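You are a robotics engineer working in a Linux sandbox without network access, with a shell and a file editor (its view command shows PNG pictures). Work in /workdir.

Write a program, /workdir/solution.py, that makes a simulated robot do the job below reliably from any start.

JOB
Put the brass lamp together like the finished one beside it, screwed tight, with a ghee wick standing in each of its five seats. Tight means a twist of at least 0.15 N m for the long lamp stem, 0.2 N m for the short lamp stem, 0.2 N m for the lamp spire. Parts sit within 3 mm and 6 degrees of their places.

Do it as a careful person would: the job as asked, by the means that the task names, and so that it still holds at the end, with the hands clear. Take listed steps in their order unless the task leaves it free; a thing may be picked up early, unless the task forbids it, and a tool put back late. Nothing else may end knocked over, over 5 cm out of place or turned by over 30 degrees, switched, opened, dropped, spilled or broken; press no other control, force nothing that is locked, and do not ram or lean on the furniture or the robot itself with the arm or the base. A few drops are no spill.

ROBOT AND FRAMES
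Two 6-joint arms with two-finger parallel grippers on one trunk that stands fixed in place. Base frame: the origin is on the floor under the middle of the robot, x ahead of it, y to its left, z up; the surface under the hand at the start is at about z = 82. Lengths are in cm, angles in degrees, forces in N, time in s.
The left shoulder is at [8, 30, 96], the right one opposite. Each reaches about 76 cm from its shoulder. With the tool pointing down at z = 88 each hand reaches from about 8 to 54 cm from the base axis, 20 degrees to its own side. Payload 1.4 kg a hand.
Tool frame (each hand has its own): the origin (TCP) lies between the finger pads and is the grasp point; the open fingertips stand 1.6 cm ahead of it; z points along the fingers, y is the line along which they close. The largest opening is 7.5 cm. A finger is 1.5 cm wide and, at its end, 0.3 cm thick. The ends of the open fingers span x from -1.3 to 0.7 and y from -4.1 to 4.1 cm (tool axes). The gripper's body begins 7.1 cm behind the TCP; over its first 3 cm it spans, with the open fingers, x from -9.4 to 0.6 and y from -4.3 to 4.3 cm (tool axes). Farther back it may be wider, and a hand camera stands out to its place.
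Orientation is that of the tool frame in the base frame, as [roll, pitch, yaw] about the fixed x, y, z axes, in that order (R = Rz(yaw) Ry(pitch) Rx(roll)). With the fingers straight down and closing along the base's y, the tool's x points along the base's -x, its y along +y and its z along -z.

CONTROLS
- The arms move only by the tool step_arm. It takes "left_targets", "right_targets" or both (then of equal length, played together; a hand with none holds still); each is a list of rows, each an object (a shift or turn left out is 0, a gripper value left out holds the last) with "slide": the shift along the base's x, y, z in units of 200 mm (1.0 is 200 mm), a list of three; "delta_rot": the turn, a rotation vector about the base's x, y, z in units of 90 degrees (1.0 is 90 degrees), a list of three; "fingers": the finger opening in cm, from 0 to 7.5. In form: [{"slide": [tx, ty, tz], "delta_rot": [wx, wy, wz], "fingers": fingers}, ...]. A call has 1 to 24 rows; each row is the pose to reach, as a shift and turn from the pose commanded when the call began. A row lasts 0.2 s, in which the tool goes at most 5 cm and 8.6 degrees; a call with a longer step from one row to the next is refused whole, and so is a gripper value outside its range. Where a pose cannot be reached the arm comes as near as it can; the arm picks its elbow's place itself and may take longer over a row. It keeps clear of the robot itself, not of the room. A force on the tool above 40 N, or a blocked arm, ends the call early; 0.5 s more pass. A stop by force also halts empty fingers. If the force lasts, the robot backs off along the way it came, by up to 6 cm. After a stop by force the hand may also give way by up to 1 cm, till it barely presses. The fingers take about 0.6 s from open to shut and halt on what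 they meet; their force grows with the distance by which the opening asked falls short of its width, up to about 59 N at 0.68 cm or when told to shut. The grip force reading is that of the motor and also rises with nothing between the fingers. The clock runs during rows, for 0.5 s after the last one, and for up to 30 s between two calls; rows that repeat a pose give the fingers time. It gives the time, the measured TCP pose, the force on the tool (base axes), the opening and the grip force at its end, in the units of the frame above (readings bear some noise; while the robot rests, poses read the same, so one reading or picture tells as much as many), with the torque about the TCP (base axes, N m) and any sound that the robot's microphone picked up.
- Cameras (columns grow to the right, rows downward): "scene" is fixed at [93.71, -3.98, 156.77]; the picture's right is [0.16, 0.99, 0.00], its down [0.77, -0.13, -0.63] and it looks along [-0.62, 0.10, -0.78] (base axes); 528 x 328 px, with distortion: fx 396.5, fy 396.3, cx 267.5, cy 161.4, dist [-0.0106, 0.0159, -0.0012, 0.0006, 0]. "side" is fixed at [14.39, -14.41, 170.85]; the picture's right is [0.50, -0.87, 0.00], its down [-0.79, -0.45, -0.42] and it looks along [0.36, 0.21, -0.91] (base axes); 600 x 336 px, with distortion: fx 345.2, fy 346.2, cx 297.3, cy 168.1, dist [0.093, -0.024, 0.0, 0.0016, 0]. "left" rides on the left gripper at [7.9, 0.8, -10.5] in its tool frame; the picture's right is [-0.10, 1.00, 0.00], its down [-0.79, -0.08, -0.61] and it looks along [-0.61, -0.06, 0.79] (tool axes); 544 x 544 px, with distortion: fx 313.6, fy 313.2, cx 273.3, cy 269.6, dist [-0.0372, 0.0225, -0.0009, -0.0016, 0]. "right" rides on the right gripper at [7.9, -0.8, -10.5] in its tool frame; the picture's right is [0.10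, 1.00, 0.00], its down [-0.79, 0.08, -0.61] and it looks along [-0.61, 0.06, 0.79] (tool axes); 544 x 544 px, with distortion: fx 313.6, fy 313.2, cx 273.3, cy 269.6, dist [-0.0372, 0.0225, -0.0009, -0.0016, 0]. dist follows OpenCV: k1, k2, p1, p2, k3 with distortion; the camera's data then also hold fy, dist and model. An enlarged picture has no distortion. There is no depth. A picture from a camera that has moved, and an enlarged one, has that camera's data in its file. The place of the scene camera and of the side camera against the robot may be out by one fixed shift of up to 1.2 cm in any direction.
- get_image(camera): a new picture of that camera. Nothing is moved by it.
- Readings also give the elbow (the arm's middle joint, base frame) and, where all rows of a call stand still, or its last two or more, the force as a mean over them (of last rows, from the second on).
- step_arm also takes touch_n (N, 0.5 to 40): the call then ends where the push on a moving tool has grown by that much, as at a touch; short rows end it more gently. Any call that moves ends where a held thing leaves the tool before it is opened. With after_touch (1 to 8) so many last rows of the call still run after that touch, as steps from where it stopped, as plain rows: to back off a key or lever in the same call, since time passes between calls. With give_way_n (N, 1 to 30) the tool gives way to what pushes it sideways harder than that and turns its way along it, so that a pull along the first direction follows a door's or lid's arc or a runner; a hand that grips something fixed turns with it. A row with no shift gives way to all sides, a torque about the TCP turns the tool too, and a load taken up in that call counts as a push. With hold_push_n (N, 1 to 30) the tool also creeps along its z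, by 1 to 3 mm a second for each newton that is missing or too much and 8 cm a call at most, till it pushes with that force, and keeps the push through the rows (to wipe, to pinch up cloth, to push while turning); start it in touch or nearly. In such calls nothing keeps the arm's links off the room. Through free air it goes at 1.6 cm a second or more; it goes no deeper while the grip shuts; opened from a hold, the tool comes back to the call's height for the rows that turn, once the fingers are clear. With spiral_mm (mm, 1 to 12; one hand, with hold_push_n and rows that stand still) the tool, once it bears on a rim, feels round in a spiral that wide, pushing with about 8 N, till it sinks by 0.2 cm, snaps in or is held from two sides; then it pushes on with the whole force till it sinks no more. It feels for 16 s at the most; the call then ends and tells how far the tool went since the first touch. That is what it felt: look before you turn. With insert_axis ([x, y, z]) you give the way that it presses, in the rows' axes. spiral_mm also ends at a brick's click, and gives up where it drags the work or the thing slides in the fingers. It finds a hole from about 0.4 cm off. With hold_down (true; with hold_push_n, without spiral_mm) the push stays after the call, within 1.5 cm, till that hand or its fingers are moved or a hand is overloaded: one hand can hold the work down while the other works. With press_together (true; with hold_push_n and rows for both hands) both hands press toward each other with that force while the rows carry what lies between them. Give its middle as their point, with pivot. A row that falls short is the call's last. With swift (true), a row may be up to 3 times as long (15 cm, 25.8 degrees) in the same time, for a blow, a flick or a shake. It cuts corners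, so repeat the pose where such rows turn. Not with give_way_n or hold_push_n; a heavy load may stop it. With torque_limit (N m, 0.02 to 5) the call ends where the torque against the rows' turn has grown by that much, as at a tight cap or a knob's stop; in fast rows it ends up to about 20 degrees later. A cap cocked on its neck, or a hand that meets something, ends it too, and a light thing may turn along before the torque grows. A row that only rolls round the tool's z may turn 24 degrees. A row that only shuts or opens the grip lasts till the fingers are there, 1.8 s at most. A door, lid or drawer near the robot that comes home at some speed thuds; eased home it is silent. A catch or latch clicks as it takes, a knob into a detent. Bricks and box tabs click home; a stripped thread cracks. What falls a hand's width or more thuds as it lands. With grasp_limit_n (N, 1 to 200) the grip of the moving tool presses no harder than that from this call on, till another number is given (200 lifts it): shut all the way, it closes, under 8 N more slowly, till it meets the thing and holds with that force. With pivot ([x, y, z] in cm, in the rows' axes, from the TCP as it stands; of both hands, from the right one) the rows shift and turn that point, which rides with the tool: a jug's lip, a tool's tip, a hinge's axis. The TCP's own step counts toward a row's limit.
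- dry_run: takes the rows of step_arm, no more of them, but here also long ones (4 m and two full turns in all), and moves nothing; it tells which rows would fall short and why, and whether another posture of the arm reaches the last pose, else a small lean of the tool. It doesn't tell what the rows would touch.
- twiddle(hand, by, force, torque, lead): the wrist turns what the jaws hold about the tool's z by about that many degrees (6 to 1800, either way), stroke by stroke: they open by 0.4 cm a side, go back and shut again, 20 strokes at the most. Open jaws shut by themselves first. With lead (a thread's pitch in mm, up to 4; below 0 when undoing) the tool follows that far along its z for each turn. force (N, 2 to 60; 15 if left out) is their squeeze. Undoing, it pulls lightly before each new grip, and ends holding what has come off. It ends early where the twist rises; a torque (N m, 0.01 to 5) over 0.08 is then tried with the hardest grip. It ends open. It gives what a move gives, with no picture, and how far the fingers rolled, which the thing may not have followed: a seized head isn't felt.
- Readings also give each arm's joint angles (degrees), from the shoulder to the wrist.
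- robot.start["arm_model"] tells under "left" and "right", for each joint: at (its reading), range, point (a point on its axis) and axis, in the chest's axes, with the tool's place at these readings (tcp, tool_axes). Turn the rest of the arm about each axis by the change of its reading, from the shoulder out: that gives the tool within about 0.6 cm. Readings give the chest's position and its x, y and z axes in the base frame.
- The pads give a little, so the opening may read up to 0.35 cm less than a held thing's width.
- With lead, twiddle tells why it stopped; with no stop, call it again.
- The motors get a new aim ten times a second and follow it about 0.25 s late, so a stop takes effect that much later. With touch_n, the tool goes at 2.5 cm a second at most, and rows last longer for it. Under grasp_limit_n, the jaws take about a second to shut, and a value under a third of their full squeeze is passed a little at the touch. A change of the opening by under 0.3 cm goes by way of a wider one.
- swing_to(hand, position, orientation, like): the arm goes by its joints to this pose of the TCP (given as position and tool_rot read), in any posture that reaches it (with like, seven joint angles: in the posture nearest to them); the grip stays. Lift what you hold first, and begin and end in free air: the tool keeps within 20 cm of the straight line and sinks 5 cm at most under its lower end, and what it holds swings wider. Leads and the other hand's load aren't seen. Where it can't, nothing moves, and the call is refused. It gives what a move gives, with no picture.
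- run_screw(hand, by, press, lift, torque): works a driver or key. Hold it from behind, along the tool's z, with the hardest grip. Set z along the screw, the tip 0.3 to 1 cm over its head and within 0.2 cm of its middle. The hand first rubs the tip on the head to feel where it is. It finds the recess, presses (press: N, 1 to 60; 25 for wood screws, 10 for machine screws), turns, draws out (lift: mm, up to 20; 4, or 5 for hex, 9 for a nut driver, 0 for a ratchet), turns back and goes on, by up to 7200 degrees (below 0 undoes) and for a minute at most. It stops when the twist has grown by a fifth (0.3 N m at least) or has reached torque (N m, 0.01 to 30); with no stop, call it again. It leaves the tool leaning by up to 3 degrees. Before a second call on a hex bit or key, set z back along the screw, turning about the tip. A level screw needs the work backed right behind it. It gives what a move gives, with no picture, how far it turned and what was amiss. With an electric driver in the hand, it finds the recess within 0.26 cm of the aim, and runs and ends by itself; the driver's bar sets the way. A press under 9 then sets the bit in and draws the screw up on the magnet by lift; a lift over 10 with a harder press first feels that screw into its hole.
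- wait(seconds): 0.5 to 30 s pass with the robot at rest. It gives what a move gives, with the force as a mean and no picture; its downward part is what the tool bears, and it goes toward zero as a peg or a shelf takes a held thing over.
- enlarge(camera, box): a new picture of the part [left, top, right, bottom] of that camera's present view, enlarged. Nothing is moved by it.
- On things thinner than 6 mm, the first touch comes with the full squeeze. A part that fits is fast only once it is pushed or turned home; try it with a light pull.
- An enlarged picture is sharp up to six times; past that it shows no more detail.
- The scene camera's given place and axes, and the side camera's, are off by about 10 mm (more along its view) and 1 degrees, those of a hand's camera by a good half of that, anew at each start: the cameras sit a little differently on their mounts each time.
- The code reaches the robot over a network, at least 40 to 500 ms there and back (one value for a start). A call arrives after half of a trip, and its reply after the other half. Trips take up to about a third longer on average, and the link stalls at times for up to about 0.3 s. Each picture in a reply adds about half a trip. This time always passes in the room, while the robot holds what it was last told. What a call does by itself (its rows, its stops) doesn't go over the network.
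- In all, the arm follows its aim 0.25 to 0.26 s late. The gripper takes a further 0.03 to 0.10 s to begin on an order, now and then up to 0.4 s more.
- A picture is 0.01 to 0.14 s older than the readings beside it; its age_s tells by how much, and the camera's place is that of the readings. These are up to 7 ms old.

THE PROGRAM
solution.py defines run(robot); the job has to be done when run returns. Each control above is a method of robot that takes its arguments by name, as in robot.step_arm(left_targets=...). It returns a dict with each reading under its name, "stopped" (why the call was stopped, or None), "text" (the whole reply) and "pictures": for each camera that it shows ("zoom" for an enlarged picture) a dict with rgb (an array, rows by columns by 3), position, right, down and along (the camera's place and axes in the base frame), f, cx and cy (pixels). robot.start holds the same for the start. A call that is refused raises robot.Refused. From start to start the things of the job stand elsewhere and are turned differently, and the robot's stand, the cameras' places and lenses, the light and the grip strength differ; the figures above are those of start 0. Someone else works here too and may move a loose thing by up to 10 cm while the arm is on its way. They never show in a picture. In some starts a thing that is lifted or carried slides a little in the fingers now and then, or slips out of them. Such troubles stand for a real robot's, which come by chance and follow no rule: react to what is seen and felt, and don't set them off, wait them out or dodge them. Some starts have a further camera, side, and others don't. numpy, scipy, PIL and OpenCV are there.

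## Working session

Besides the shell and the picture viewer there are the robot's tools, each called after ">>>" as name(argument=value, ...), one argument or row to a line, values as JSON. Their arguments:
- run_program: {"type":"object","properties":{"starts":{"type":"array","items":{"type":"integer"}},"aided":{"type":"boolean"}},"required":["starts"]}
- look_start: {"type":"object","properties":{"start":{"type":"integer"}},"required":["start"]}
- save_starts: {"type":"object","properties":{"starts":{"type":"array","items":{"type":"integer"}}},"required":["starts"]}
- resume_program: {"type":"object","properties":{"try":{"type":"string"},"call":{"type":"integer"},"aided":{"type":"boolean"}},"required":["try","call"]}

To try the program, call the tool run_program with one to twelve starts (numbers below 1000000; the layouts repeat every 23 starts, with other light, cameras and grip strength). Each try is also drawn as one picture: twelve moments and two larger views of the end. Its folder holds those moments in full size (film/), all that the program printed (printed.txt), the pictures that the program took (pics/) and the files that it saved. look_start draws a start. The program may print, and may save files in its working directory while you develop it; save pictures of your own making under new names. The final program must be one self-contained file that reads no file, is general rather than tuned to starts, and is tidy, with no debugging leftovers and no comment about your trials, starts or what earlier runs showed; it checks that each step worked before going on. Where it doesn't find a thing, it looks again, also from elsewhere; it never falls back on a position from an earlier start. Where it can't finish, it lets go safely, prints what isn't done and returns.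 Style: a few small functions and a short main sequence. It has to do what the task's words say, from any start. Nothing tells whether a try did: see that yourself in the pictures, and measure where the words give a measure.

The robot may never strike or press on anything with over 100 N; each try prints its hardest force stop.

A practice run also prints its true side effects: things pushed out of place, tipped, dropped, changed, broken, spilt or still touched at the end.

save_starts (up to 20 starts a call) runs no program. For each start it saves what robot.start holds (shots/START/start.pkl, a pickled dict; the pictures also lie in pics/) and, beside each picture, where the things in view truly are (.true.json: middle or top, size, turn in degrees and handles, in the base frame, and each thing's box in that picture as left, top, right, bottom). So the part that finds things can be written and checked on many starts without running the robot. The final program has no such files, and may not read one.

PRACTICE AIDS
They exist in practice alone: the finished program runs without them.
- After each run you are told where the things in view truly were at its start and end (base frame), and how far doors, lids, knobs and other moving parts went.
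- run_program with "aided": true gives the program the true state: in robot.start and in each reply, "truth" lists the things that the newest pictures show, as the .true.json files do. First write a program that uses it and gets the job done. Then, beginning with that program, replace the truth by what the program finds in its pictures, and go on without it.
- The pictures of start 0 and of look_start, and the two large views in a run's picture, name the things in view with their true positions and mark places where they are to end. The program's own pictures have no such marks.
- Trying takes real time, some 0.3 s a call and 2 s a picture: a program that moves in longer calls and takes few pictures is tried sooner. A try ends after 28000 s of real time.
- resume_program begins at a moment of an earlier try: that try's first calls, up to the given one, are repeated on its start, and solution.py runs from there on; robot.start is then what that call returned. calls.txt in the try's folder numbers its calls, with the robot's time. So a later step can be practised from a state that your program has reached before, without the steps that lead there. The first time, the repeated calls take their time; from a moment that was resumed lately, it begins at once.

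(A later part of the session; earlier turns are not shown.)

```bash
cd /workdir/dev; ls; wc -l src/*; cat build.sh; cat src/a_geometry.py src/b_parts.py
```

```text
__pycache__
build.sh
dbg.py
dbg2.py
drop.py
ed.py
exp1.py
exp2.py
exp3.py
exp4.py
exp5.py
exp6.py
exp7.py
exp8.py
fake.py
fitk.py
geom_old.py
lg.sh
lib0.py
mont.py
p.out
prof.json
prof_new.json
reach.py
rect.py
rl.py
rp.py
src
src_old1
src_old2
src_old3
src_old4
src_old5
t1.py
t10.py
t11.py
t12.py
t13.py
t14.py
t15.py
t15.sh
t16.py
t16.sh
t17.py
t18.py
t19.py
t2.py
t20.py
t21.py
t22.py
t3.py
t4.py
t5.py
t6.py
t7.py
t8.py
t9.py
tc.py
v0.py
  260 src/a_geometry.py
   60 src/b_parts.py
  196 src/c_vision.py
  169 src/d_arm.py
  198 src/e_scene.py
  233 src/f_find.py
  220 src/g_plan.py
  271 src/h_work.py
   48 src/i_main.py
 1655 total
#!/bin/bash
cd /workdir/dev; cat src/[a-z]_*.py "$@" > /workdir/solution.py; python3 -c "import sys; sys.path.insert(0,'/workdir'); import solution"
import collections
import copy
import functools
import itertools

import cv2
import numpy as np
from scipy.optimize import least_squares
from scipy.spatial import ConvexHull, cKDTree
from scipy.spatial.transform import Rotation

UP = np.array([0.0, 0.0, 1.0])


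class Trouble(Exception):
    """A step did not work."""


# ---------------------------------------------------------------- geometry (cm, degrees)

def norm(v):
    return np.sqrt(dot(v, v))


def unit(v):
    return v / np.maximum(norm(v), 1e-9)[..., None]


def dot(a, b):
    return np.einsum("...i,...i->...", a, b)


def turn(vector):
    return Rotation.from_rotvec(vector, degrees=True).as_matrix()


def turn_vector(matrix):
    return Rotation.from_matrix(matrix).as_rotvec(degrees=True)


def turn_between(a, b):
    """The shortest turn, as a vector, that takes direction a to direction b."""
    axis = np.cross(a, b)
    return unit(axis) * np.degrees(np.arctan2(norm(axis), a @ b))


def bearing(v):
    return np.degrees(np.arctan2(v[1], v[0]))


def pose(place=(0, 0, 0), axes=np.eye(3)):
    T = np.eye(4)
    T[:3, :3], T[:3, 3] = axes, place
    return T


def inverse(T):
    return pose(-T[:3, 3] @ T[:3, :3], T[:3, :3].T)


def outer(T, points):
    return np.asarray(points, float) @ T[:3, :3].T + T[:3, 3]


def inner(T, points):
    return (points - T[:3, 3]) @ T[:3, :3]


def moved(T, shift=(0, 0, 0), by=(0, 0, 0), about=None):
    """Pose T turned about a point (its own origin by default), then shifted."""
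    about = T[:3, 3] if about is None else about
    R = turn(by)
    return pose(about + R @ (T[:3, 3] - about) + shift, R @ T[:3, :3])


def difference(goal, T):
    return goal[:3, 3] - T[:3, 3], turn_vector(goal[:3, :3] @ T[:3, :3].T)


def ring(r, z, angles):
    return np.stack(np.broadcast_arrays(r * np.cos(angles), r * np.sin(angles), z), -1)


def joined(rows):
    return tuple(np.concatenate(column) for column in zip(*rows))


class Lathe:
    """A turned solid, given by its (radius, height) profile with the material on the left."""

    def __init__(self, *profile):
        self.profile = np.array(profile, float)
        self.start, self.span = self.profile[:-1], np.diff(self.profile, axis=0)
        self.normal = unit(self.span[:, ::-1] * [1, -1])
        counts = np.ceil(norm(self.span) / 0.16).astype(int)
        self.band = np.repeat(np.arange(len(counts)), counts)
        share = np.concatenate([(np.arange(n) + 0.5) / n for n in counts])
        self.flank = self.start[self.band] + share[:, None] * self.span[self.band]
        counts = np.minimum(self.start[:, 0] * 36, 120).astype(int)
        self.corner = np.repeat(np.arange(len(counts)), counts)
        self.angle = np.concatenate([np.linspace(0, 2 * np.pi, n, endpoint=False) for n in counts])
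        self.skin = np.vstack([ring(r, z, np.linspace(0, 2 * np.pi, 2 + int(7 * r))) for r, z in
                               [*self.start, *self.flank[::7]]])

    def flank_edges(self, eye):
        (r, z), (nr, nz) = self.flank.T, self.normal[self.band].T
        cosine = (nr * r + nz * (z - eye[2])) / (nr * norm(eye[:2]) + 1e-9)
        seen = np.tile(np.flatnonzero(abs(cosine) < 0.97), 2)
        sign = np.repeat([1, -1], len(seen) // 2)
        angle = np.arctan2(eye[1], eye[0]) + sign * np.arccos(cosine[seen])
        return ring(r[seen], z[seen], angle), ring(nr[seen], nz[seen], angle), np.ones(len(seen), bool)

    def corner_edges(self, eye):
        points = ring(*self.start[self.corner].T, self.angle)
        before, after = self.normal[self.corner - 1], self.normal[self.corner]
        facing = [dot(ring(*n.T, self.angle), eye - points) > 0 for n in (before, after)]
        convex = before[:, 0] * after[:, 1] > before[:, 1] * after[:, 0]
        rim = (facing[0] != facing[1]) & convex
        seen = rim | (facing[0] & facing[1] & (dot(before, after) < 0.72))
        across = unit(np.cross(ring(1, 0, self.angle + np.pi / 2), eye - points))
        across *= np.where(dot(across, ring(*(before + after).T, self.angle)) < 0, -1, 1)[:, None]
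        return points[seen], across[seen], rim[seen]

    def edges(self, eye):
        """Edge points as seen from eye, their outward directions, and which lie on a silhouette."""
        return joined([self.flank_edges(eye), self.corner_edges(eye)])

    def hides(self, points, eye):
        p, d = points, unit(eye - points)
        nr, nz = self.normal.T
        level = dot(self.normal, self.start) - nz * p[:, 2:]
        a = nr ** 2 * (1 - d[:, 2:] ** 2) - (nz * d[:, 2:]) ** 2 + 1e-12
        b = nr ** 2 * dot(p[:, :2], d[:, :2])[:, None] + level * nz * d[:, 2:]
        c = nr ** 2 * dot(p[:, :2], p[:, :2])[:, None] - level ** 2
        root = np.sqrt(np.maximum(b * b - a * c, 0))
        t = np.stack([-b - root, -b + root]) / a
        hit = p[:, None] + t[..., None] * d[:, None]
        off = np.stack([np.hypot(hit[..., 0], hit[..., 1]), hit[..., 2]], -1) - self.start
        share = dot(off, self.span) / dot(self.span, self.span)
        real = (abs(dot(off, self.normal)) < 1e-3) & (abs(share - 0.5) <= 0.5)
        return (real & (t > 0.12) & (t < norm(eye - points)[:, None])).any((0, 2))


class Block:
    """A convex solid, given by its corners; its edges are not looked for."""

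    def __init__(self, corners):
        self.skin = np.array(corners, float)
        self.planes = np.unique(ConvexHull(self.skin).equations.round(5), axis=0)

    def edges(self, eye):
        return np.zeros((0, 3)), np.zeros((0, 3)), np.zeros(0, bool)

    def distance(self, points):
        return (self.planes[:, :3] @ points.T + self.planes[:, 3:]).max(0)

    def hides(self, points, eye):
        height = points @ self.planes[:, :3].T + self.planes[:, 3]
        slope = (eye - points) @ self.planes[:, :3].T + 1e-12
        enter = np.where(slope < 0, -height / slope, 0).max(1)
        leave = np.where(slope > 0, -height / slope, 1).min(1)
        return np.maximum(enter, 0) < np.minimum(leave, 1)


class Wire:
    """A thin edge through the given points; outward is away from inside, which is yellower if golden."""

    def __init__(self, points, inside, golden=True):
        points = np.array(points, float)
        length = np.r_[0, np.cumsum(norm(np.diff(points, axis=0)))]
        self.skin = np.stack([np.interp(np.arange(0, length[-1], 0.15), length, x) for x in points.T], 1)
        self.along, self.inside, self.golden = np.gradient(self.skin, axis=0), np.array(inside, float), golden

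    def edges(self, eye):
        across = unit(np.cross(self.along, eye - self.skin))
        across *= np.sign(dot(across, self.skin - self.inside).sum())
        steps = norm(np.gradient(unit(self.skin - eye), axis=0))
        _, even = np.unique(np.cumsum(steps) // np.quantile(steps, 0.8), return_index=True)
        return self.skin[even], across[even], np.full(len(even), self.golden)

    def hides(self, points, eye):
        return np.zeros(len(points), bool)


def box(xs, ys, zs):
    return Block(list(itertools.product(xs, ys, zs)))


class Thing:
    """A rigid thing at pose T, made of (solid, offset) pieces."""

    def __init__(self, kind, T, pieces=None):
        self.kind, self.T, self.pieces = kind, T, pieces or PIECES[kind]

    @property
    def place(self):
        return self.T[:3, 3]

    @property
    def axis(self):
        return self.T[:3, 2]

    @property
    def tilt(self):
        return np.degrees(np.arctan2(norm(self.axis[:2]), self.axis[2]))

    @property
    def leans(self):
        return self.tilt > 12

    @property
    def lies(self):
        return self.tilt > 50

    @property
    def grip(self):
        return (LYING_GRIP if self.lies else GRIP)[self.kind]

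    @property
    def bottom(self):
        return self.skin()[:, 2].min()

    @property
    def is_raised(self):
        return self.bottom > COUNTER + 2

    @property
    def is_round(self):
        return all(isinstance(solid, Lathe) for solid, _ in self.pieces)

    def placed(self, T):
        return Thing(self.kind, T, self.pieces)

    def at(self, height):
        return self.place + height * self.axis

    def skin(self):
        return outer(self.T, np.vstack([solid.skin + offset for solid, offset in self.pieces]))

    def edges(self, eye):
        rows = [(offset, *solid.edges(inner(self.T, eye) - offset)) for solid, offset in self.pieces]
        points, across, rim = joined([(p + offset, a, r) for offset, p, a, r in rows])
        return outer(self.T, points), across @ self.T[:3, :3].T, rim

    def hides(self, points, eye):
        points, eye = inner(self.T, points), inner(self.T, eye)
        rays, hidden = unit(points - eye), np.zeros(len(points), bool)
        for solid, offset in self.pieces:
            middle, radius = bounds(solid)
            toward = middle + offset - eye
            near = ~hidden & (toward @ toward - (rays @ toward) ** 2 < radius ** 2)
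            if near.any():
                hidden[near] = solid.hides(points[near] - offset, eye - offset)
        return hidden


@functools.cache
def bounds(solid):
    middle = (solid.skin.min(0) + solid.skin.max(0)) / 2
    return middle, norm(solid.skin - middle).max() + 0.1


# ---------------------------------------------------------------- the parts

COUNTER, BOARD_THICKNESS, BOARD_HALF = 82.0, 0.9, np.array([14.0, 12.5])
ORIGIN = np.zeros(3)
SEATS = ring(4.62, 0.62, np.radians(np.arange(0, 360, 72)))
SPOUT = np.arange(-13, 14.0)
SHAPES = {
    "foot": Lathe((0, 0), (5.58, 0), (5.58, .31), (5.2, .4), (5.1, .83), (3.41, 1.28), (3.27, 1.61),
                  (2.04, 2.1), (1.55, 2.8), (1.68, 2.95), (1.58, 3.14), (.38, 3.14), (.38, 4.15),
                  (.24, 4.4), (0, 4.4)),
    "long stem": Lathe((0, 0), (1.47, 0), (1.47, .3), (1.15, .86), (1.27, 1.23), (1.69, 1.81), (1.81, 2.31),
                       (1.86, 2.84), (1.77, 3.2), (1.28, 4.09), (1.04, 4.78), (.93, 5.63), (1.31, 5.92),
                       (.97, 6.6), (1.4, 6.97), (.37, 6.97), (.37, 9.51), (.24, 9.7), (0, 9.7)),
    "collar": Lathe((.5, 0), (1.53, 0), (2.55, .33), (2.65, .58), (2.59, 1.11), (1.34, 1.5), (.59, 1.5), (.5, 0)),
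    "short stem": Lathe((0, 0), (1.37, 0), (1.37, .31), (1.04, .72), (1.27, 1.45), (1.26, 2.73), (.97, 3.54),
                        (1.17, 4.14), (1.44, 4.46), (1.8, 4.71), (.39, 4.71), (.39, 8.28), (.23, 8.6), (0, 8.6)),
    "dish": Lathe((.43, 0), (4.19, 0), (6.35, .65), (6.92, 1.65), (6.59, 1.65), (6.01, .65), (1.23, .65),
                  (1.23, 2.6), (.43, 2.6), (.43, 0)),
    "spire": Lathe((0, 0), (1.24, 0), (1.24, .32), (.88, .69), (1.36, 1.45), (1.52, 2.04), (1.52, 2.88),
                   (1.35, 3.27), (.83, 4.08), (.57, 4.58), (.73, 5.05), (.65, 5.3), (.39, 5.8), (.09, 7), (0, 7)),
    "wick": Lathe((0, 0), (1.05, 0), (1.05, 1.3), (.38, 1.94), (.29, 1.94), (.1, 3.22), (0, 3.22)),
    "seat": Lathe((1.46, 0), (1.36, .33), (1.27, 0), (1.46, 0)),
}
PIECES = {kind: [(shape, ORIGIN)] for kind, shape in SHAPES.items()}
PIECES["dish"] += [(SHAPES["seat"], seat) for seat in SEATS]
PIECES["dish"] += [(Wire(ring(6.92 + 1.38 * np.exp(-(SPOUT / 6.3) ** 2), 1.68, np.radians(SPOUT + a)), (0, 0, 1.68)),
                    ORIGIN) for a in range(0, 360, 72)]
CORNERS = BOARD_HALF * [(1, 1), (-1, 1), (-1, -1), (1, -1), (1, 1)]
PIECES["board"] = [(Wire(np.c_[CORNERS, [z] * 5], BOARD_THICKNESS / 2 * UP), ORIGIN) for z in (0, BOARD_THICKNESS)]
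PIECES["board"] += [(box(*CORNERS[::2].T, (0, BOARD_THICKNESS - 0.25)), ORIGIN)]

# Height of each part's underside in the lamp, from the bottom up.
LEVEL = {"long stem": 3.2, "collar": 10.22, "short stem": 11.74, "dish": 16.56, "spire": 19.18}
WICK_PLACES = [tuple(seat + (LEVEL["dish"] + 0.04) * UP) for seat in SEATS]
STEPS = [(kind, (0, 0, LEVEL[kind])) for kind in LEVEL] + [("wick", place) for place in WICK_PLACES]
THREADED, THREAD_LENGTH = ("long stem", "short stem", "spire"), 0.6
# Where a part is gripped: above its underside and ahead of the TCP; its width there; its weight and the
# squeeze (N); and by how much the open fingers are wider. A standing wick is taken by its tip.
Grip = collections.namedtuple("Grip", "height depth width weight squeeze play", defaults=(200, 2.2))
GRIP = {"long stem": Grip(2.6, 0.1, 3.7, 4.0), "collar": Grip(1.1, 0.95, 5.3, 2.0),
        "short stem": Grip(4.65, 0.3, 3.6, 2.0), "dish": Grip(2.05, 0.7, 2.45, 6.5),
        "spire": Grip(2.4, 0.2, 3.05, 2.0), "wick": Grip(3.05, 0.85, 0.55, 0.0, 6, 1.4)}
GRIP["lamp"] = GRIP["spire"]._replace(height=LEVEL["spire"] + GRIP["spire"].height)
LYING_GRIP = GRIP | {"short stem": Grip(2.0, 0.95, 2.8, 2.0), "wick": Grip(1.0, 0.95, 2.1, 0.0, 6, 1.1)}
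# The tilts at which a part can come to rest.
TILTS = {"long stem": (0, 97), "short stem": (0, 84), "spire": (0, 85, 109), "wick": (0, 30, 90, 117)}


def resting_place(kind, place):
    """Where a part comes to rest on the lamp before any screwing."""
    return place + THREAD_LENGTH * (kind in THREADED) * UP


def lamp_pieces(steps):
    return PIECES["foot"] + [(solid, offset + place) for kind, place in steps for solid, offset in PIECES[kind]]


PIECES["finished lamp"] = lamp_pieces(STEPS)
```

```bash
cd /workdir/dev; cat src/c_vision.py
```

```text
# ---------------------------------------------------------------- fitting shapes to pictures

SEEN = 0.3  # share of its outline that a thing must show


class Camera:
    def __init__(self, T):
        self.T = T


def given_pose(picture):
    axes = np.array([picture[key] for key in ("right", "down", "along")]).T
    return pose(picture["position"], Rotation.from_matrix(axes).as_matrix())


def packed(image):
    """The image in whole hundredths, which takes half the memory."""
    return np.rint(100 * image).astype(np.int16)


def sample(packed_image, pixels):
    rows = np.array_split(pixels.astype(np.float32).reshape(len(pixels), -1, 2), 1 + len(pixels) // 30000)
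    values = np.concatenate([cv2.remap(packed_image, part, None, cv2.INTER_LINEAR) for part in rows])
    return values.reshape(pixels.shape[:-1] + packed_image.shape[2:]) * np.float32(0.01)


class View:
    """A picture without distortion, its camera, and the robot's links that may hide things in it."""

    def __init__(self, picture, camera, links=()):
        self.camera, self.links, self.rgb = camera, list(links), picture["rgb"]
        self.f, self.centre = picture["f"], np.array([picture["cx"], picture["cy"]])
        self.size, self.fields = np.array(self.rgb.shape[1::-1]), {}
        if "dist" in picture:
            lens, ideal = (np.array([[self.f, 0, self.centre[0]], [0, fy, self.centre[1]], [0, 0, 1]])
                           for fy in (picture["fy"], self.f))
            grid = cv2.initUndistortRectifyMap(lens, np.array(picture["dist"], float), None, ideal,
                                               self.rgb.shape[1::-1], cv2.CV_32FC1)
            self.rgb = cv2.remap(self.rgb, *grid, cv2.INTER_CUBIC, borderMode=cv2.BORDER_REPLICATE)
        r, g, b = cv2.GaussianBlur(self.rgb.astype(np.float32), (0, 0), 0.9).transpose(2, 0, 1)
        yellow, red = (g - b) / (r + 25), (r - g) / (r + 25)
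        self.gold = np.clip((yellow - np.maximum(0.8 * red, 0.08) + np.maximum(yellow - 0.3, 0) - 0.04) / 0.24, 0, 1)
        tone = np.dstack([0.2 * (r + g + b), 0.5 * (r + g) - b, r - g])
        self.slopes = [packed(cv2.Sobel(tone, -1, *order, scale=1 / 8)) for order in ((1, 0), (0, 1))]

    @property
    def eye(self):
        return self.camera.T[:3, 3]

    def project(self, points):
        p = inner(self.camera.T, points)
        return self.centre + self.f * p[..., :2] / np.maximum(p[..., 2:], 0.1)

    def shows(self, points, things=()):
        pixels = self.project(points)
        seen = ((pixels > 3) & (pixels < self.size - 4)).all(1)
        for thing in [*self.links, *things]:
            if seen.any():
                seen[seen] = ~thing.hides(points[seen], self.eye)
        return seen

    def edges(self, thing, others=()):
        """The thing's edge points in sight; their outward directions in space and in pixels a cm."""
        points, across, rim = thing.edges(self.eye)
        seen = self.shows(points + 0.015 * across, {thing, *others})
        points, across = points[seen], across[seen]
        return points, across, (self.project(points + 0.01 * across) - self.project(points)) * 100, rim[seen]

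    def outline(self, thing):
        """Some points of the thing's silhouette, in the picture or not, and their outward directions in it."""
        points, across, rim = thing.edges(self.eye)
        some = np.flatnonzero(rim)[::1 + rim.sum() // 150]
        some = some[~thing.hides(points[some] + 0.015 * across[some], self.eye)]
        return points[some], self.project(points[some] + 0.01 * across[some]) - self.project(points[some])

    def is_golden(self, points):
        return sample(packed(cv2.dilate(self.gold, np.ones((9, 9)))), self.project(points)) > 0.5

    def field(self, blur):
        """Blurred maps of the edges' direction and of the way in which the picture turns golden."""
        if blur not in self.fields:
            self.fields = dict(list(self.fields.items())[-1:])
            gx, gy = (slope * np.float32(0.01) for slope in self.slopes)
            xx, yy, xy = dot(gx, gx), dot(gy, gy), dot(gx, gy)
            lines = cv2.GaussianBlur(np.dstack([xx - yy, 2 * xy]) / (xx + yy + 9)[..., None], (0, 0), blur)
            rise = np.dstack(np.gradient(cv2.GaussianBlur(self.gold, (0, 0), blur))[::-1]) * blur * 2.5
            self.fields[blur] = packed(np.dstack([lines, rise / np.sqrt(dot(rise, rise) + 0.15)[..., None]]))
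        return self.fields[blur]

    def agreement(self, points, outward, rim, blur):
        """How well each of many placings of the same edge points suits the picture, point by point."""
        x, y = unit(outward).T
        return dot(sample(self.field(blur), self.project(points)), np.c_[x * x - y * y, 2 * x * y, -x * rim, -y * rim])

    def offsets(self, points, outward, rim, reach):
        """Pixels from each edge point to the best edge within reach, and how clear that edge is."""
        steps, across = np.arange(-reach - 1, reach + 2), unit(outward)[:, None, None]
        along = across[..., ::-1] * [1, -1]
        grid = self.project(points)[:, None, None] + steps[:, None, None] * across + np.c_[[-1.5, 0, 1.5]] * along
        slope = np.stack([sample(s, grid).mean(2) for s in self.slopes], -1)
        crossing = dot(slope, across)
        strength = norm(crossing)
        value = np.maximum(strength - norm(dot(slope, along)) - 0.5 * rim[:, None] * crossing[..., 1], 0)
        peak = (strength[:, 1:-1] >= strength[:, :-2]) & (strength[:, 1:-1] > strength[:, 2:])
        score = peak * (value / (value + 6) * np.exp(-0.5 * (steps / reach) ** 2))[:, 1:-1]
        rows, best = np.arange(len(points)), score.argmax(1)
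        a, b, c = (strength[rows, best + k] for k in range(3))
        return steps[best + 1] + np.clip(0.5 * (a - c) / np.minimum(a - 2 * b + c, -1e-6), -0.5, 0.5), score[rows, best]


def search(views, things, mover, spread, blurs=(8, 8, 6, 4, 3, 2), others=()):
    """Coarse fit: moves a thing or a camera, within spread (shift, turn), to where the outlines agree best."""
    rng, spread = np.random.default_rng(0), np.array(spread, float)
    start, best, cover = mover.T, np.zeros(6), np.eye(6)
    yellower = not (mover in things and mover.kind == "wick" and mover.is_raised)
    for blur in blurs:
        trials = np.vstack([best, rng.multivariate_normal(best, cover, 1200)])
        poses = np.tile(start, (len(trials), 1, 1))
        poses[:, :3, :3] = turn((trials * spread)[:, 3:]) @ start[:3, :3]
        poses[:, :3, 3] += (trials * spread)[:, :3]
        change = poses @ inverse(mover.T) if mover in things else mover.T @ np.linalg.inv(poses)
        scores = [np.zeros((len(trials), 1))]
        for view in views:
            points, _, outward, rim = joined([view.edges(thing, others) for thing in things])
            some = rng.permutation(np.flatnonzero(rim | ~rim.any()))[:300]
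            if len(some):
                placed = points[some] @ change[:, :3, :3].transpose(0, 2, 1) + change[:, None, :3, 3]
                scores.append(view.agreement(placed, outward[some], rim[some] & yellower, blur))
        top = trials[np.argsort(0.002 * dot(trials, trials) - np.hstack(scores).mean(1))[:30]]
        best, cover = top[:5].mean(0), 1.2 * np.cov(top.T) + 4e-4 * np.eye(6)
        mover.T = moved(start, *np.split(best * spread, 2))


def refine(views, things, free, reaches=(6, 4, 3, 2, 2), others=(), expected=()):
    """Fine fit of all in free, a dict from thing or camera to its spread about its expected or present pose."""
    spread = np.maximum(np.concatenate(list(free.values())), 1e-4)
    total = np.ravel([difference(mover.T, dict(expected).get(mover, mover.T)) for mover in free])
    for reach in reaches:
        normal, pull = np.diag(spread ** -2.0), -total / spread ** 2
        for view, thing in itertools.product(views, things):
            if thing not in free and view.camera not in free:
                continue
            points, across, outward, rim = view.edges(thing, [*things, *others])
            if len(points) < 8:
                continue
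            off, clear = view.offsets(points, outward, rim, reach)
            weight = clear / (1 + (off / (0.35 * reach)) ** 2) * np.where(rim, 1, 0.5) / reach ** 2
            slope = np.hstack([((mover is thing) - (mover is view.camera)) * norm(outward)[:, None]
                               * np.c_[across, np.radians(np.cross(points - mover.T[:3, 3], across))] for mover in free])
            normal += slope.T @ (slope * weight[:, None])
            pull += slope.T @ (off * weight)
        step = np.linalg.solve(normal, pull)
        total += step
        for mover, change in zip(free, step.reshape(-1, 2, 3)):
            mover.T = moved(mover.T, *change)


def hits(views, thing, others=()):
    """For each point of the thing's outline that is in sight, whether it lies on an edge."""
    found = [np.zeros(0, bool)]
    for view in views:
        points, _, outward, rim = view.edges(thing, others)
        if rim.any():
            off, clear = view.offsets(points[rim], outward[rim], rim[rim], 4)
            found.append((clear > 0.25) & (abs(off) < 0.9 + 0.035 * norm(outward[rim])))
    return np.concatenate(found)


def match(views, thing, others=()):
    found = hits(views, thing, others)
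    return found.sum() / max(len(found), 25)


def evidence(views, thing, others=()):
    """How strongly the pictures speak for the thing; standing upright is taken to be likelier."""
    return (hits(views, thing, others) - (0.5 if thing.lies else 0.4)).sum()


def fit(views, things, mover, error, others):
    """Fits a thing or a camera from where it is expected and, unless that suits well, from ever wider searches."""
    start, results = mover.T, []
    for blurs, widening, enough in (((), 1, 0.72), ((8, 6, 4, 3, 2), 1, 0.72), ((4, 3, 2), 1, 0.45), ((14, 10, 8, 6, 4, 3, 2), 3, 0)):
        mover.T = start
        search(views, things, mover, widening * error, blurs, others)
        refine(views, things, {mover: error}, (6, 4, 3, 2), others)
        found = np.concatenate([hits(views, thing, others) for thing in things])
        results.append(((found - 0.3).sum(), found.sum() / max(len(found), 1), mover.T))
        _, share, mover.T = max(results, key=lambda result: result[0])
        if share >= enough:
            break


def spread(shift, tilt, lift=None, spin=0):
    return np.array([shift, shift, shift if lift is None else lift, tilt, tilt, spin], float)
```

```bash
cd /workdir/dev; cat src/d_arm.py src/e_scene.py
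```

```text
# ---------------------------------------------------------------- the arms

JOINT_LOW, JOINT_HIGH = np.array([-140, -88, 28, -88, -88, -118]), np.array([140, 118, 172, 88, 88, 118])
JOINT_PLACES = [(0, 0, 0), (2, 0, 0), (0, 0, 26.4), (-6, 0, 24.5), (0, 0, 7.4), (0, 0, 0)]
JOINT_AXES = np.array([(0, 0, 1), (0, 1, 0), (0, 1, 0), (0, 1, 0), (-1, 0, 0), (0, 0, 1)])
STIFFNESS = np.radians([80, 80, 80, 11, 11, 11])  # N m a degree
FRICTION_LAG = np.array([0.2, 0.08, 0.6, 0.4, 0.5, 0.35])  # degrees, without load
MOST_TRIM = np.array([0.6, 0.8, 0.8, 2, 1.5, 1])
MOST_LEAD = 8.5  # degrees; a joint that falls much shorter of its aim counts as blocked
WRIST_TO_TOOL = np.array([4.4, 0, 16.63])
SHUT, WIDE_OPEN = 0.22, 7.5
FINGER_OUTLINE = np.array([(-4.6, 0, -4.1), (-2.1, 0, -0.3), (-0.6, 0, 1.5), (0.52, 0, 1.53), (0.57, 0.27, 1.54),
                           (0.58, 0.75, -1.18), (0.57, 1.42, -2.78), (0.67, 2.22, -4.96), (0.66, 2.51, -6.44)])
# Cross-sections of a finger: z, least x, thickness.
FINGER_SECTIONS = [(1.6, -0.6, 0.3), (-1.2, -2.7, 0.8), (-5.0, -5.4, 2.25), (-7.1, -9.4, 2.6)]
FINGERS = {side: [(Block([(x, side * y, z) for z, back, thick in pair for x in (back, 0.65) for y in (0, thick)]), ORIGIN)
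                  for pair in itertools.pairwise(FINGER_SECTIONS)] for side in (1, -1)}
PALM = [(box((-9.4, 1.3), (-4.8, 4.8), (-10.3, -7.1)), ORIGIN), (box((-7.4, -1.4), (-3, 3), (-20, -10)), ORIGIN)]
LINKS = {1: box((-4, 4), (-4.5, 4.5), (0, 30)), 2: box((-9.5, 0), (-4, 4), (0, 28)), 3: box((-10, 3.5), (-4.5, 4.5), (-3, 11))}


def link_poses(q):
    """The poses of the six links and of the tool, from the shoulder."""
    steps = [pose(place, axes) for place, axes in zip(JOINT_PLACES, turn(JOINT_AXES * q[:, None]))]
    return list(itertools.accumulate([*steps, pose(WRIST_TO_TOOL)], np.matmul))


def solve_joints(T):
    """Joint angles for a tool pose given from the shoulder; out of reach, the elbow comes out straight."""
    wrist, z = outer(T, -WRIST_TO_TOOL), T[:3, 2]
    out = unit(wrist * [1, 1, 0])
    side = np.array([-out[1], out[0], 0])
    hand = np.arctan2(z[2], z @ out)
    r, h = wrist @ out - 2 - 7.4 * np.cos(hand), wrist[2] - 7.4 * np.sin(hand)
    upper = np.arctan2(h, r) + np.arccos(min(1, (r * r + h * h + 60.71) / (52.8 * np.hypot(r, h))))
    fore = np.arctan2(h - 26.4 * np.sin(upper), r - 26.4 * np.cos(upper)) - np.arctan2(6, 24.5)
    return np.degrees([np.arctan2(out[1], out[0]), np.pi / 2 - upper, upper - fore, fore - hand,
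                       np.arcsin(z @ side), np.arctan2(T[:3, 0] @ side, T[:3, 1] @ side)])


def leeway(q):
    """Degrees to the nearest end of a joint's range; those of a nearly straight elbow count half."""
    return min(((q - JOINT_LOW) / (1, 1, 2, 1, 1, 1)).min(), (JOINT_HIGH - q).min())


def tool_axes(heading, lean):
    """Fingers that point down, leaning by lean toward heading, and close level."""
    return turn(heading * UP) @ turn([0, 180 - lean, 0])


class Arm:
    """One arm, with what the pictures have told of the difference between its readings and the truth."""

    def __init__(self, robot, name):
        self.robot, self.name, self.side = robot, name, 1 if name == "left" else -1
        self.shoulder, self.zeros, self.tip = pose((6, 30 * self.side, 96)), np.zeros(6), np.eye(4)
        self.load, self.hold, self.has_moved = None, None, False
        self.note(robot.start)
        self.aim, self.miss, self.trim, self.lift = self.q, 0, 0, 0
        self.mount = Camera(inverse(self.T) @ given_pose(robot.start["pictures"][name]))
        lens = [(x, y, z) for x in (-1.4, 1.4) for y in (-1.4, 1.4) for z in (-2.6, 0.2)]
        stalk = [(x, 0.6 * self.side + y, z + dz) for x, z in ((-2, -13), (8, -12)) for y in (-.9, .9) for dz in (-1, 1)]
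        self.housing = [(Block(outer(self.mount.T, lens)), ORIGIN), (Block(stalk), ORIGIN)]

    def note(self, reply):
        axes = Rotation.from_euler("xyz", reply[self.name + "_tool_rot"], degrees=True).as_matrix()
        self.q = solve_joints(pose(np.subtract(reply[self.name + "_position"], (6, 30 * self.side, 96)), axes))
        self.width, self.squeeze, self.moment = (reply[self.name + key] for key in ("_width", "_grasp_force", "_moment"))
        if self.load:
            self.load.T = self.T @ self.hold

    @property
    def T(self):
        return self.pose_at(self.q)

    def pose_at(self, q):
        return self.shoulder @ link_poses(q + self.zeros)[-1] @ self.tip

    def joints_for(self, T):
        return solve_joints(inverse(self.shoulder) @ T @ inverse(self.tip)) - self.zeros

    def heading_to(self, point):
        return bearing(point - self.shoulder[:3, 3])

    def links(self, q=None, width=None):
        """The two fingers, the palm, the camera and the arm's links."""
        poses = [self.shoulder @ T for T in link_poses((self.q if q is None else q) + self.zeros)]
        tool, half = poses[-1] @ self.tip, (self.width if width is None else width) / 2
        return ([Thing("finger", tool @ pose((0, side * half, 0)), FINGERS[side]) for side in FINGERS]
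                + [Thing("palm", tool, PALM), Thing("camera", tool, self.housing)]
                + [Thing("link", poses[i], [(LINKS[i], ORIGIN)]) for i in LINKS])

    def calibrate(self, joints, views):
        """Fits the joints' zeros and the shoulder's pose to the hand's views taken at these joint angles."""
        sights = [(q, view.camera.T @ inverse(self.mount.T)) for q, view in zip(joints, views)]
        prior = np.array([0.7, 0.7, 0.7, 4, 4, 4, 2.5, 2.5, 1, 0.6, 0.6, 1.2])

        def misfit(x):
            self.zeros, self.shoulder = x[:6], pose(x[6:9] + (6, 30 * self.side, 96), turn(x[9:]))
            errors = [np.concatenate(difference(T, self.pose_at(q))) / spread(0.1, 0.2, spin=0.2) for q, T in sights]
            return np.concatenate([x / prior, *errors])

        return abs(misfit(least_squares(misfit, np.zeros(12), loss="soft_l1", f_scale=2).x)).max()

    def sag(self, q):
        """By how much the soft joints must be led for the hand to push upward with self.lift newtons."""
        *links, tool = link_poses(q)
        levers = [np.cross(T[:3, :3] @ axis, (tool - T)[:3, 3])[2] for T, axis in zip(links, JOINT_AXES)]
        lead = self.lift * np.array(levers) / 100 / STIFFNESS
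        return lead / max(1, abs(lead).max() / MOST_LEAD)

    def lag(self, q):
        """By how much each joint trails its aim through friction, which grows with its load."""
        return FRICTION_LAG + 0.11 * abs(self.sag(q)) + 0.016 * norm(link_poses(q)[-1][:2, 3]) * np.eye(6)[1]

    def send(self, aims, width=None, **options):
        """Sets the fingers, then plays joint aims, one a row."""
        aims, self.has_moved = aims if width is None else [self.aim, *aims], True
        for first in range(0, len(aims), 24):
            rows, begin = [], link_poses(self.aim)[-1]
            for self.aim in aims[first:first + 24]:
                shift, by = difference(link_poses(self.aim)[-1], begin)
                rows.append({"slide": (shift / 20).round(6).tolist(), "delta_rot": (by / 90).round(6).tolist()})
            if width is not None:
                rows[0]["fingers"] = float(np.clip(width, 0, WIDE_OPEN))
            reply = self.robot.step_arm(**{self.name + "_targets": rows}, **options)
            self.note(reply)
            if reply["stopped"] or "out of reach" in reply["text"]:
                self.aim, self.miss, self.trim = self.q, 0, 0
                raise Trouble(f"the {self.name} arm did not get there: {reply['stopped'] or 'out of reach'}")

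    def follow(self, path, pace=1.0, rest=0, lead=1.0, **options):
        """Goes through joint angles, aiming ahead of friction and load."""
        aims, reached, sense = [self.aim], self.q, np.zeros(6)
        for q in path:
            turns = abs(q - reached) > 0.1
            sense, reached = np.where(turns, np.sign(q - reached), sense), np.where(turns, q, reached)
            aim = np.clip(reached + self.sag(q) + self.trim + lead * sense * self.lag(q), JOINT_LOW - 1, JOINT_HIGH + 1)
            steps = itertools.pairwise(link_poses(between)[-1] for between in np.linspace(aims[-1], aim, 5))
            rate = max(max(norm(shift) / 4, norm(by) / 8) for shift, by in itertools.starmap(difference, steps))
            aims += list(np.linspace(aims[-1], aim, 2 + int(4 * rate / pace))[1:])
        self.send(aims[1:] + aims[-1:] * rest, **options)
        self.miss = reached - self.q

    def glide(self, T, **options):
        """Goes straight toward a pose, as far as the joints allow."""
        start, (shift, by) = self.T, difference(T, self.T)
        shares = np.linspace(0, 1, 2 + int(max(norm(shift) / 2, norm(by) / 7.4)))[1:]
        path = [self.joints_for(moved(start, s * shift, s * by)) for s in shares]
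        self.follow([q for q in path if leeway(q) > -1], **options)

    def settle(self, T, within=0.15, point=ORIGIN):
        """Corrects the free hand's pose till this point of the tool is within so much of where T has it."""
        for attempt in range(12):
            if norm((outer(T, point) - outer(self.T, point)) / within) < 1 + attempt / 10 and norm(difference(T, self.T)[1]) < 1.3:
                break
            self.trim = np.clip(self.trim + self.miss / (2 + attempt / 2), -MOST_TRIM, MOST_TRIM)
            self.glide(T, pace=0.5, lead=0.62)

    def relax(self):
        """Aims at where the arm is, so that it neither pushes nor lifts."""
        self.lift = self.trim = 0
        self.follow([self.q])

    def dip(self, depth):
        """Lowers the hand from the shoulder alone, so that no other joint can swerve it."""
        self.follow([self.q + np.degrees(depth / norm(link_poses(self.q)[-1][:2, 3])) * np.eye(6)[1]], pace=0.12)


# ---------------------------------------------------------------- the scene: looking and moving in it

class Scene:
    def __init__(self, robot):
        self.robot, self.things, self.board = robot, [], Thing("board", pose())
        self.left, self.right = self.arms = Arm(robot, "left"), Arm(robot, "right")
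        self.lenses = robot.start["pictures"]
        self.camera = Camera(given_pose(self.lenses["scene"]))
        self.done, self.zone, self.home = [], None, None

    @property
    def to_do(self):
        return [step for step in STEPS if step not in self.done]

    @property
    def lost(self):
        """The kinds of which things are missing."""
        needed = collections.Counter(["finished lamp", "lamp"] + [kind for kind, _ in self.to_do])
        return list(needed - collections.Counter(thing.kind for thing in self.things))

    @property
    def loose(self):
        return [thing for thing in self.things if thing.kind in SHAPES]

    @property
    def lamp(self):
        return self.any("lamp")[0]

    def any(self, kind):
        if not self.all(kind):
            raise Trouble(f"the {kind} was not found")
        return self.all(kind)

    def book(self, step, is_done):
        self.done = [other for other in self.done if other != step] + [step] * bool(is_done)
        self.lamp.pieces = lamp_pieces(self.done)

    def other(self, arm):
        return self.right if arm is self.left else self.left

    def all(self, kind):
        return [thing for thing in self.things if thing.kind == kind]

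    def without(self, *things):
        return [thing for thing in self.things if thing not in things]

    def board_distance(self, points):
        """How far outside the board's edge the points lie; negative over the board."""
        return (abs(inner(self.board.T, points)[..., :2]) - BOARD_HALF).max(-1)

    def ground(self, points, margin=0.0):
        return COUNTER + BOARD_THICKNESS * (self.board_distance(points) < margin)

    def links(self, camera=None):
        return [link for arm in self.arms for link in arm.links() if (arm.name, link.kind) != (camera, "camera")]

    def hand_view(self, arm):
        picture, arm.tip = self.robot.get_image(camera=arm.name)["pictures"][arm.name], np.eye(4)
        return View(picture, Camera(arm.T @ arm.mount.T), self.links(arm.name))

    def enlarged(self, name, frame):
        return self.robot.enlarge(camera=name, box=[round(edge) for edge in frame])["pictures"]["zoom"]

    def mosaic(self):
        """The scene camera's whole view, pieced together from nine enlargements."""
        lens = self.lenses["scene"]
        size = np.array(lens["rgb"].shape[1::-1])
        whole = {key: 3 * lens[key] + (key != "f") for key in ("f", "cx", "cy")}
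        whole["rgb"] = cv2.resize(lens["rgb"], None, fx=3, fy=3)
        for corner in itertools.product((0, 0.325, 0.65), repeat=2):
            tile = self.enlarged("scene", np.r_[size * corner, size * corner + size * 0.35])
            scale = whole["f"] / tile["f"]
            shift = [whole[key] - scale * tile[key] for key in ("cx", "cy")]
            cv2.warpAffine(tile["rgb"], np.c_[scale * np.eye(2), shift], (3 * size).tolist(), whole["rgb"],
                           borderMode=cv2.BORDER_TRANSPARENT)
        return View(whole, self.camera, self.links())

    def close_ups(self, point, radius, arm):
        """Enlarged views of a point from the scene camera and from this arm's, where they have it in sight."""
        views = []
        for name, T in (("scene", self.camera.T), (arm.name, arm.T @ arm.mount.T)):
            lens, (x, y, depth) = self.lenses[name], inner(T, point)
            size = np.array(lens["rgb"].shape[1::-1])
            pixel = np.array([lens["cx"], lens["cy"]]) + lens["f"] * np.array([x, y]) / max(depth, 1)
            half = size * np.clip(lens["f"] * radius / depth / size[1], 1 / 12, 0.5)
            if (abs(pixel - size / 2) < size / 2).all():
                middle = np.clip(pixel, half, size - half)
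                views.append(View(self.enlarged(name, np.r_[middle - half, middle + half]), Camera(T), self.links(name)))
        return views


class Room:
    """What an arm must keep clear of: the counter, all things but those worked on, and the other arm (parked for work)."""

    def __init__(self, scene, arm, *work):
        self.scene, self.arm, other = scene, arm, scene.other(arm)
        links = other.links(other.joints_for(watch_pose(other)) if work else None)
        points = np.vstack([thing.skin() for thing in scene.without(arm.load, *work) + links])
        if work:
            points = points[(norm(points - work[0].place) > 4) | (points[:, 2] > work[0].bottom + 0.6)]
        self.points, self.tree = points, cKDTree(points)

    def gaps(self, q, width=None):
        """How far the arm and its load are from everything, but for the fingers from the counter; and that."""
        links = self.arm.links(q, width)
        gap = 6.0
        for link in links:
            near = inner(link.T, self.points[norm(self.points - link.place) < (17 if link.kind == "finger" else 33)])
            gap = min(gap, *(solid.distance(near).min(initial=gap) for solid, _ in link.pieces))
        if self.arm.load:
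            load = Thing(self.arm.load.kind, self.arm.pose_at(q) @ self.arm.hold)
            gap = min(gap, self.tree.query(load.skin(), distance_upper_bound=6)[0].min() - 0.3)
        heights = [(skin[:, 2] - self.scene.ground(skin, 0.2)).min() for skin in map(Thing.skin, links[:4])]
        return min(gap, *heights[2:]), min(heights[:2])


def travel(scene, arm, T, width=None):
    """Takes the hand to a pose by the shortest way round the things that is clear."""
    room, ends, arm.trim = Room(scene, arm), (arm.T, T), 0

    def stations(end):
        back = unit((arm.shoulder - end)[:3, 3] * [1, 1, 0])
        shifts = list(itertools.product((0, 5, 11, 17), (0, 8, 16, 24), (0, -9, 9))) @ np.array([UP, back, np.cross(UP, back)])
        own, *more = (arm.joints_for(moved(end, shift)) for shift in shifts)
        return [tuple(own)] + [tuple(q) for q in more if leeway(q) > 2 and gap(tuple(q)) > 1.8]

    @functools.cache
    def gap(q):
        return min(room.gaps(np.array(q), width))

    def need(q):
        """The gap to keep; near an end it need not be wider than it is there."""
        far = [norm(difference(arm.pose_at(q), end)[0]) for end in ends]
        return min(2.1, max(gap(first[0]), far[0] / 4), max(gap(last[0]), far[1] / 4)) - 0.3

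    @functools.cache
    def is_clear(a, b):
        return all(gap(tuple(q)) >= need(q) for q in np.linspace(a, b, 3 + int(abs(np.subtract(a, b)).max() / 2.5))[::-1])

    first, last = map(stations, ends)
    ways = [list(dict.fromkeys([first[0], a, b, last[0]])) for a in first for b in last]
    for way in sorted(ways, key=lambda way: norm(np.diff(way, axis=0)).sum()):
        if leeway(np.array(last[0])) > 0 and all(itertools.starmap(is_clear, itertools.pairwise(way))):
            return arm.follow(np.repeat(way, 2, axis=0)[1:], pace=0.7 if arm.load else 1, width=width)
    raise Trouble(f"the {arm.name} arm has no clear way")


def reach_pose(arm, direction, distance, height, heading, lean):
    place = arm.shoulder[:3, 3] * [1, 1, 0] + ring(distance, height, np.radians(direction))
    return pose(place, tool_axes(direction + heading, lean))


def watch_pose(arm):
    return reach_pose(arm, -10 * arm.side, 21, 104, -48 * arm.side, 55)


def park(scene, arm):
    """Draws the hand back to where its camera watches the work."""
    if norm(difference(watch_pose(arm), arm.T)[0]) > 2:
        travel(scene, arm, watch_pose(arm), WIDE_OPEN)
        arm.relax()


def leave_start(scene, arm):
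    """Lifts the hand over the parts, first stepping out from under the finished lamp's dish if need be."""
    room, start = Room(scene, arm), arm.T
    palm = outer(start, (-4, 0, -8))
    away = sum((unit((palm - lamp.place) * [1, 1, 0]) for lamp in scene.all("finished lamp")), ORIGIN)
    for step in range(7):
        if min(room.gaps(arm.joints_for(moved(start, step * away + rise * UP)))[0] for rise in range(0, 10, 2)) > 1.2:
            break
    arm.follow([arm.joints_for(moved(start, step * away + rise * UP)) for rise in (0.3, 4, 8)], pace=0.5)


def look(scene, arm, free, close_to=None):
    """Corrects the hand's pose and those of the free things, the first above all, by its picture and by close-ups of a point."""
    views = [scene.hand_view(arm)] + ([] if close_to is None else scene.close_ups(close_to, 8, scene.other(arm)))
    marks, eye = scene.without(arm.load) + [scene.board], views[0].camera
    cameras = {view.camera: spread(0.3, 0.1, spin=0.1) for view in views} | {eye: spread(0.22, 0.4, spin=0.4)}
    expected = {camera: camera.T for camera in cameras}
    for view in views:
        fit([view], marks, view.camera, cameras[view.camera], scene.things)
    if arm.load:
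        arm.load.T = eye.T @ inverse(arm.mount.T) @ arm.hold
    for thing in list(free)[:1]:
        fit(views, [thing], thing, free[thing], scene.things)
    refine(views, scene.things + [scene.board], cameras | free, expected=expected)
    arm.tip = inverse(arm.T) @ eye.T @ inverse(arm.mount.T)
    if arm.load:
        arm.hold = inverse(arm.T) @ arm.load.T
        if abs(outer(arm.hold, arm.load.grip.height * UP)[1]) > 0.6:
            raise Trouble(f"the {arm.load.kind} is not between the fingers")
    for thing in free:
        if match(views, thing, scene.things) < SEEN:
            raise Trouble(f"the {thing.kind} is not where it was expected")
    return views
```

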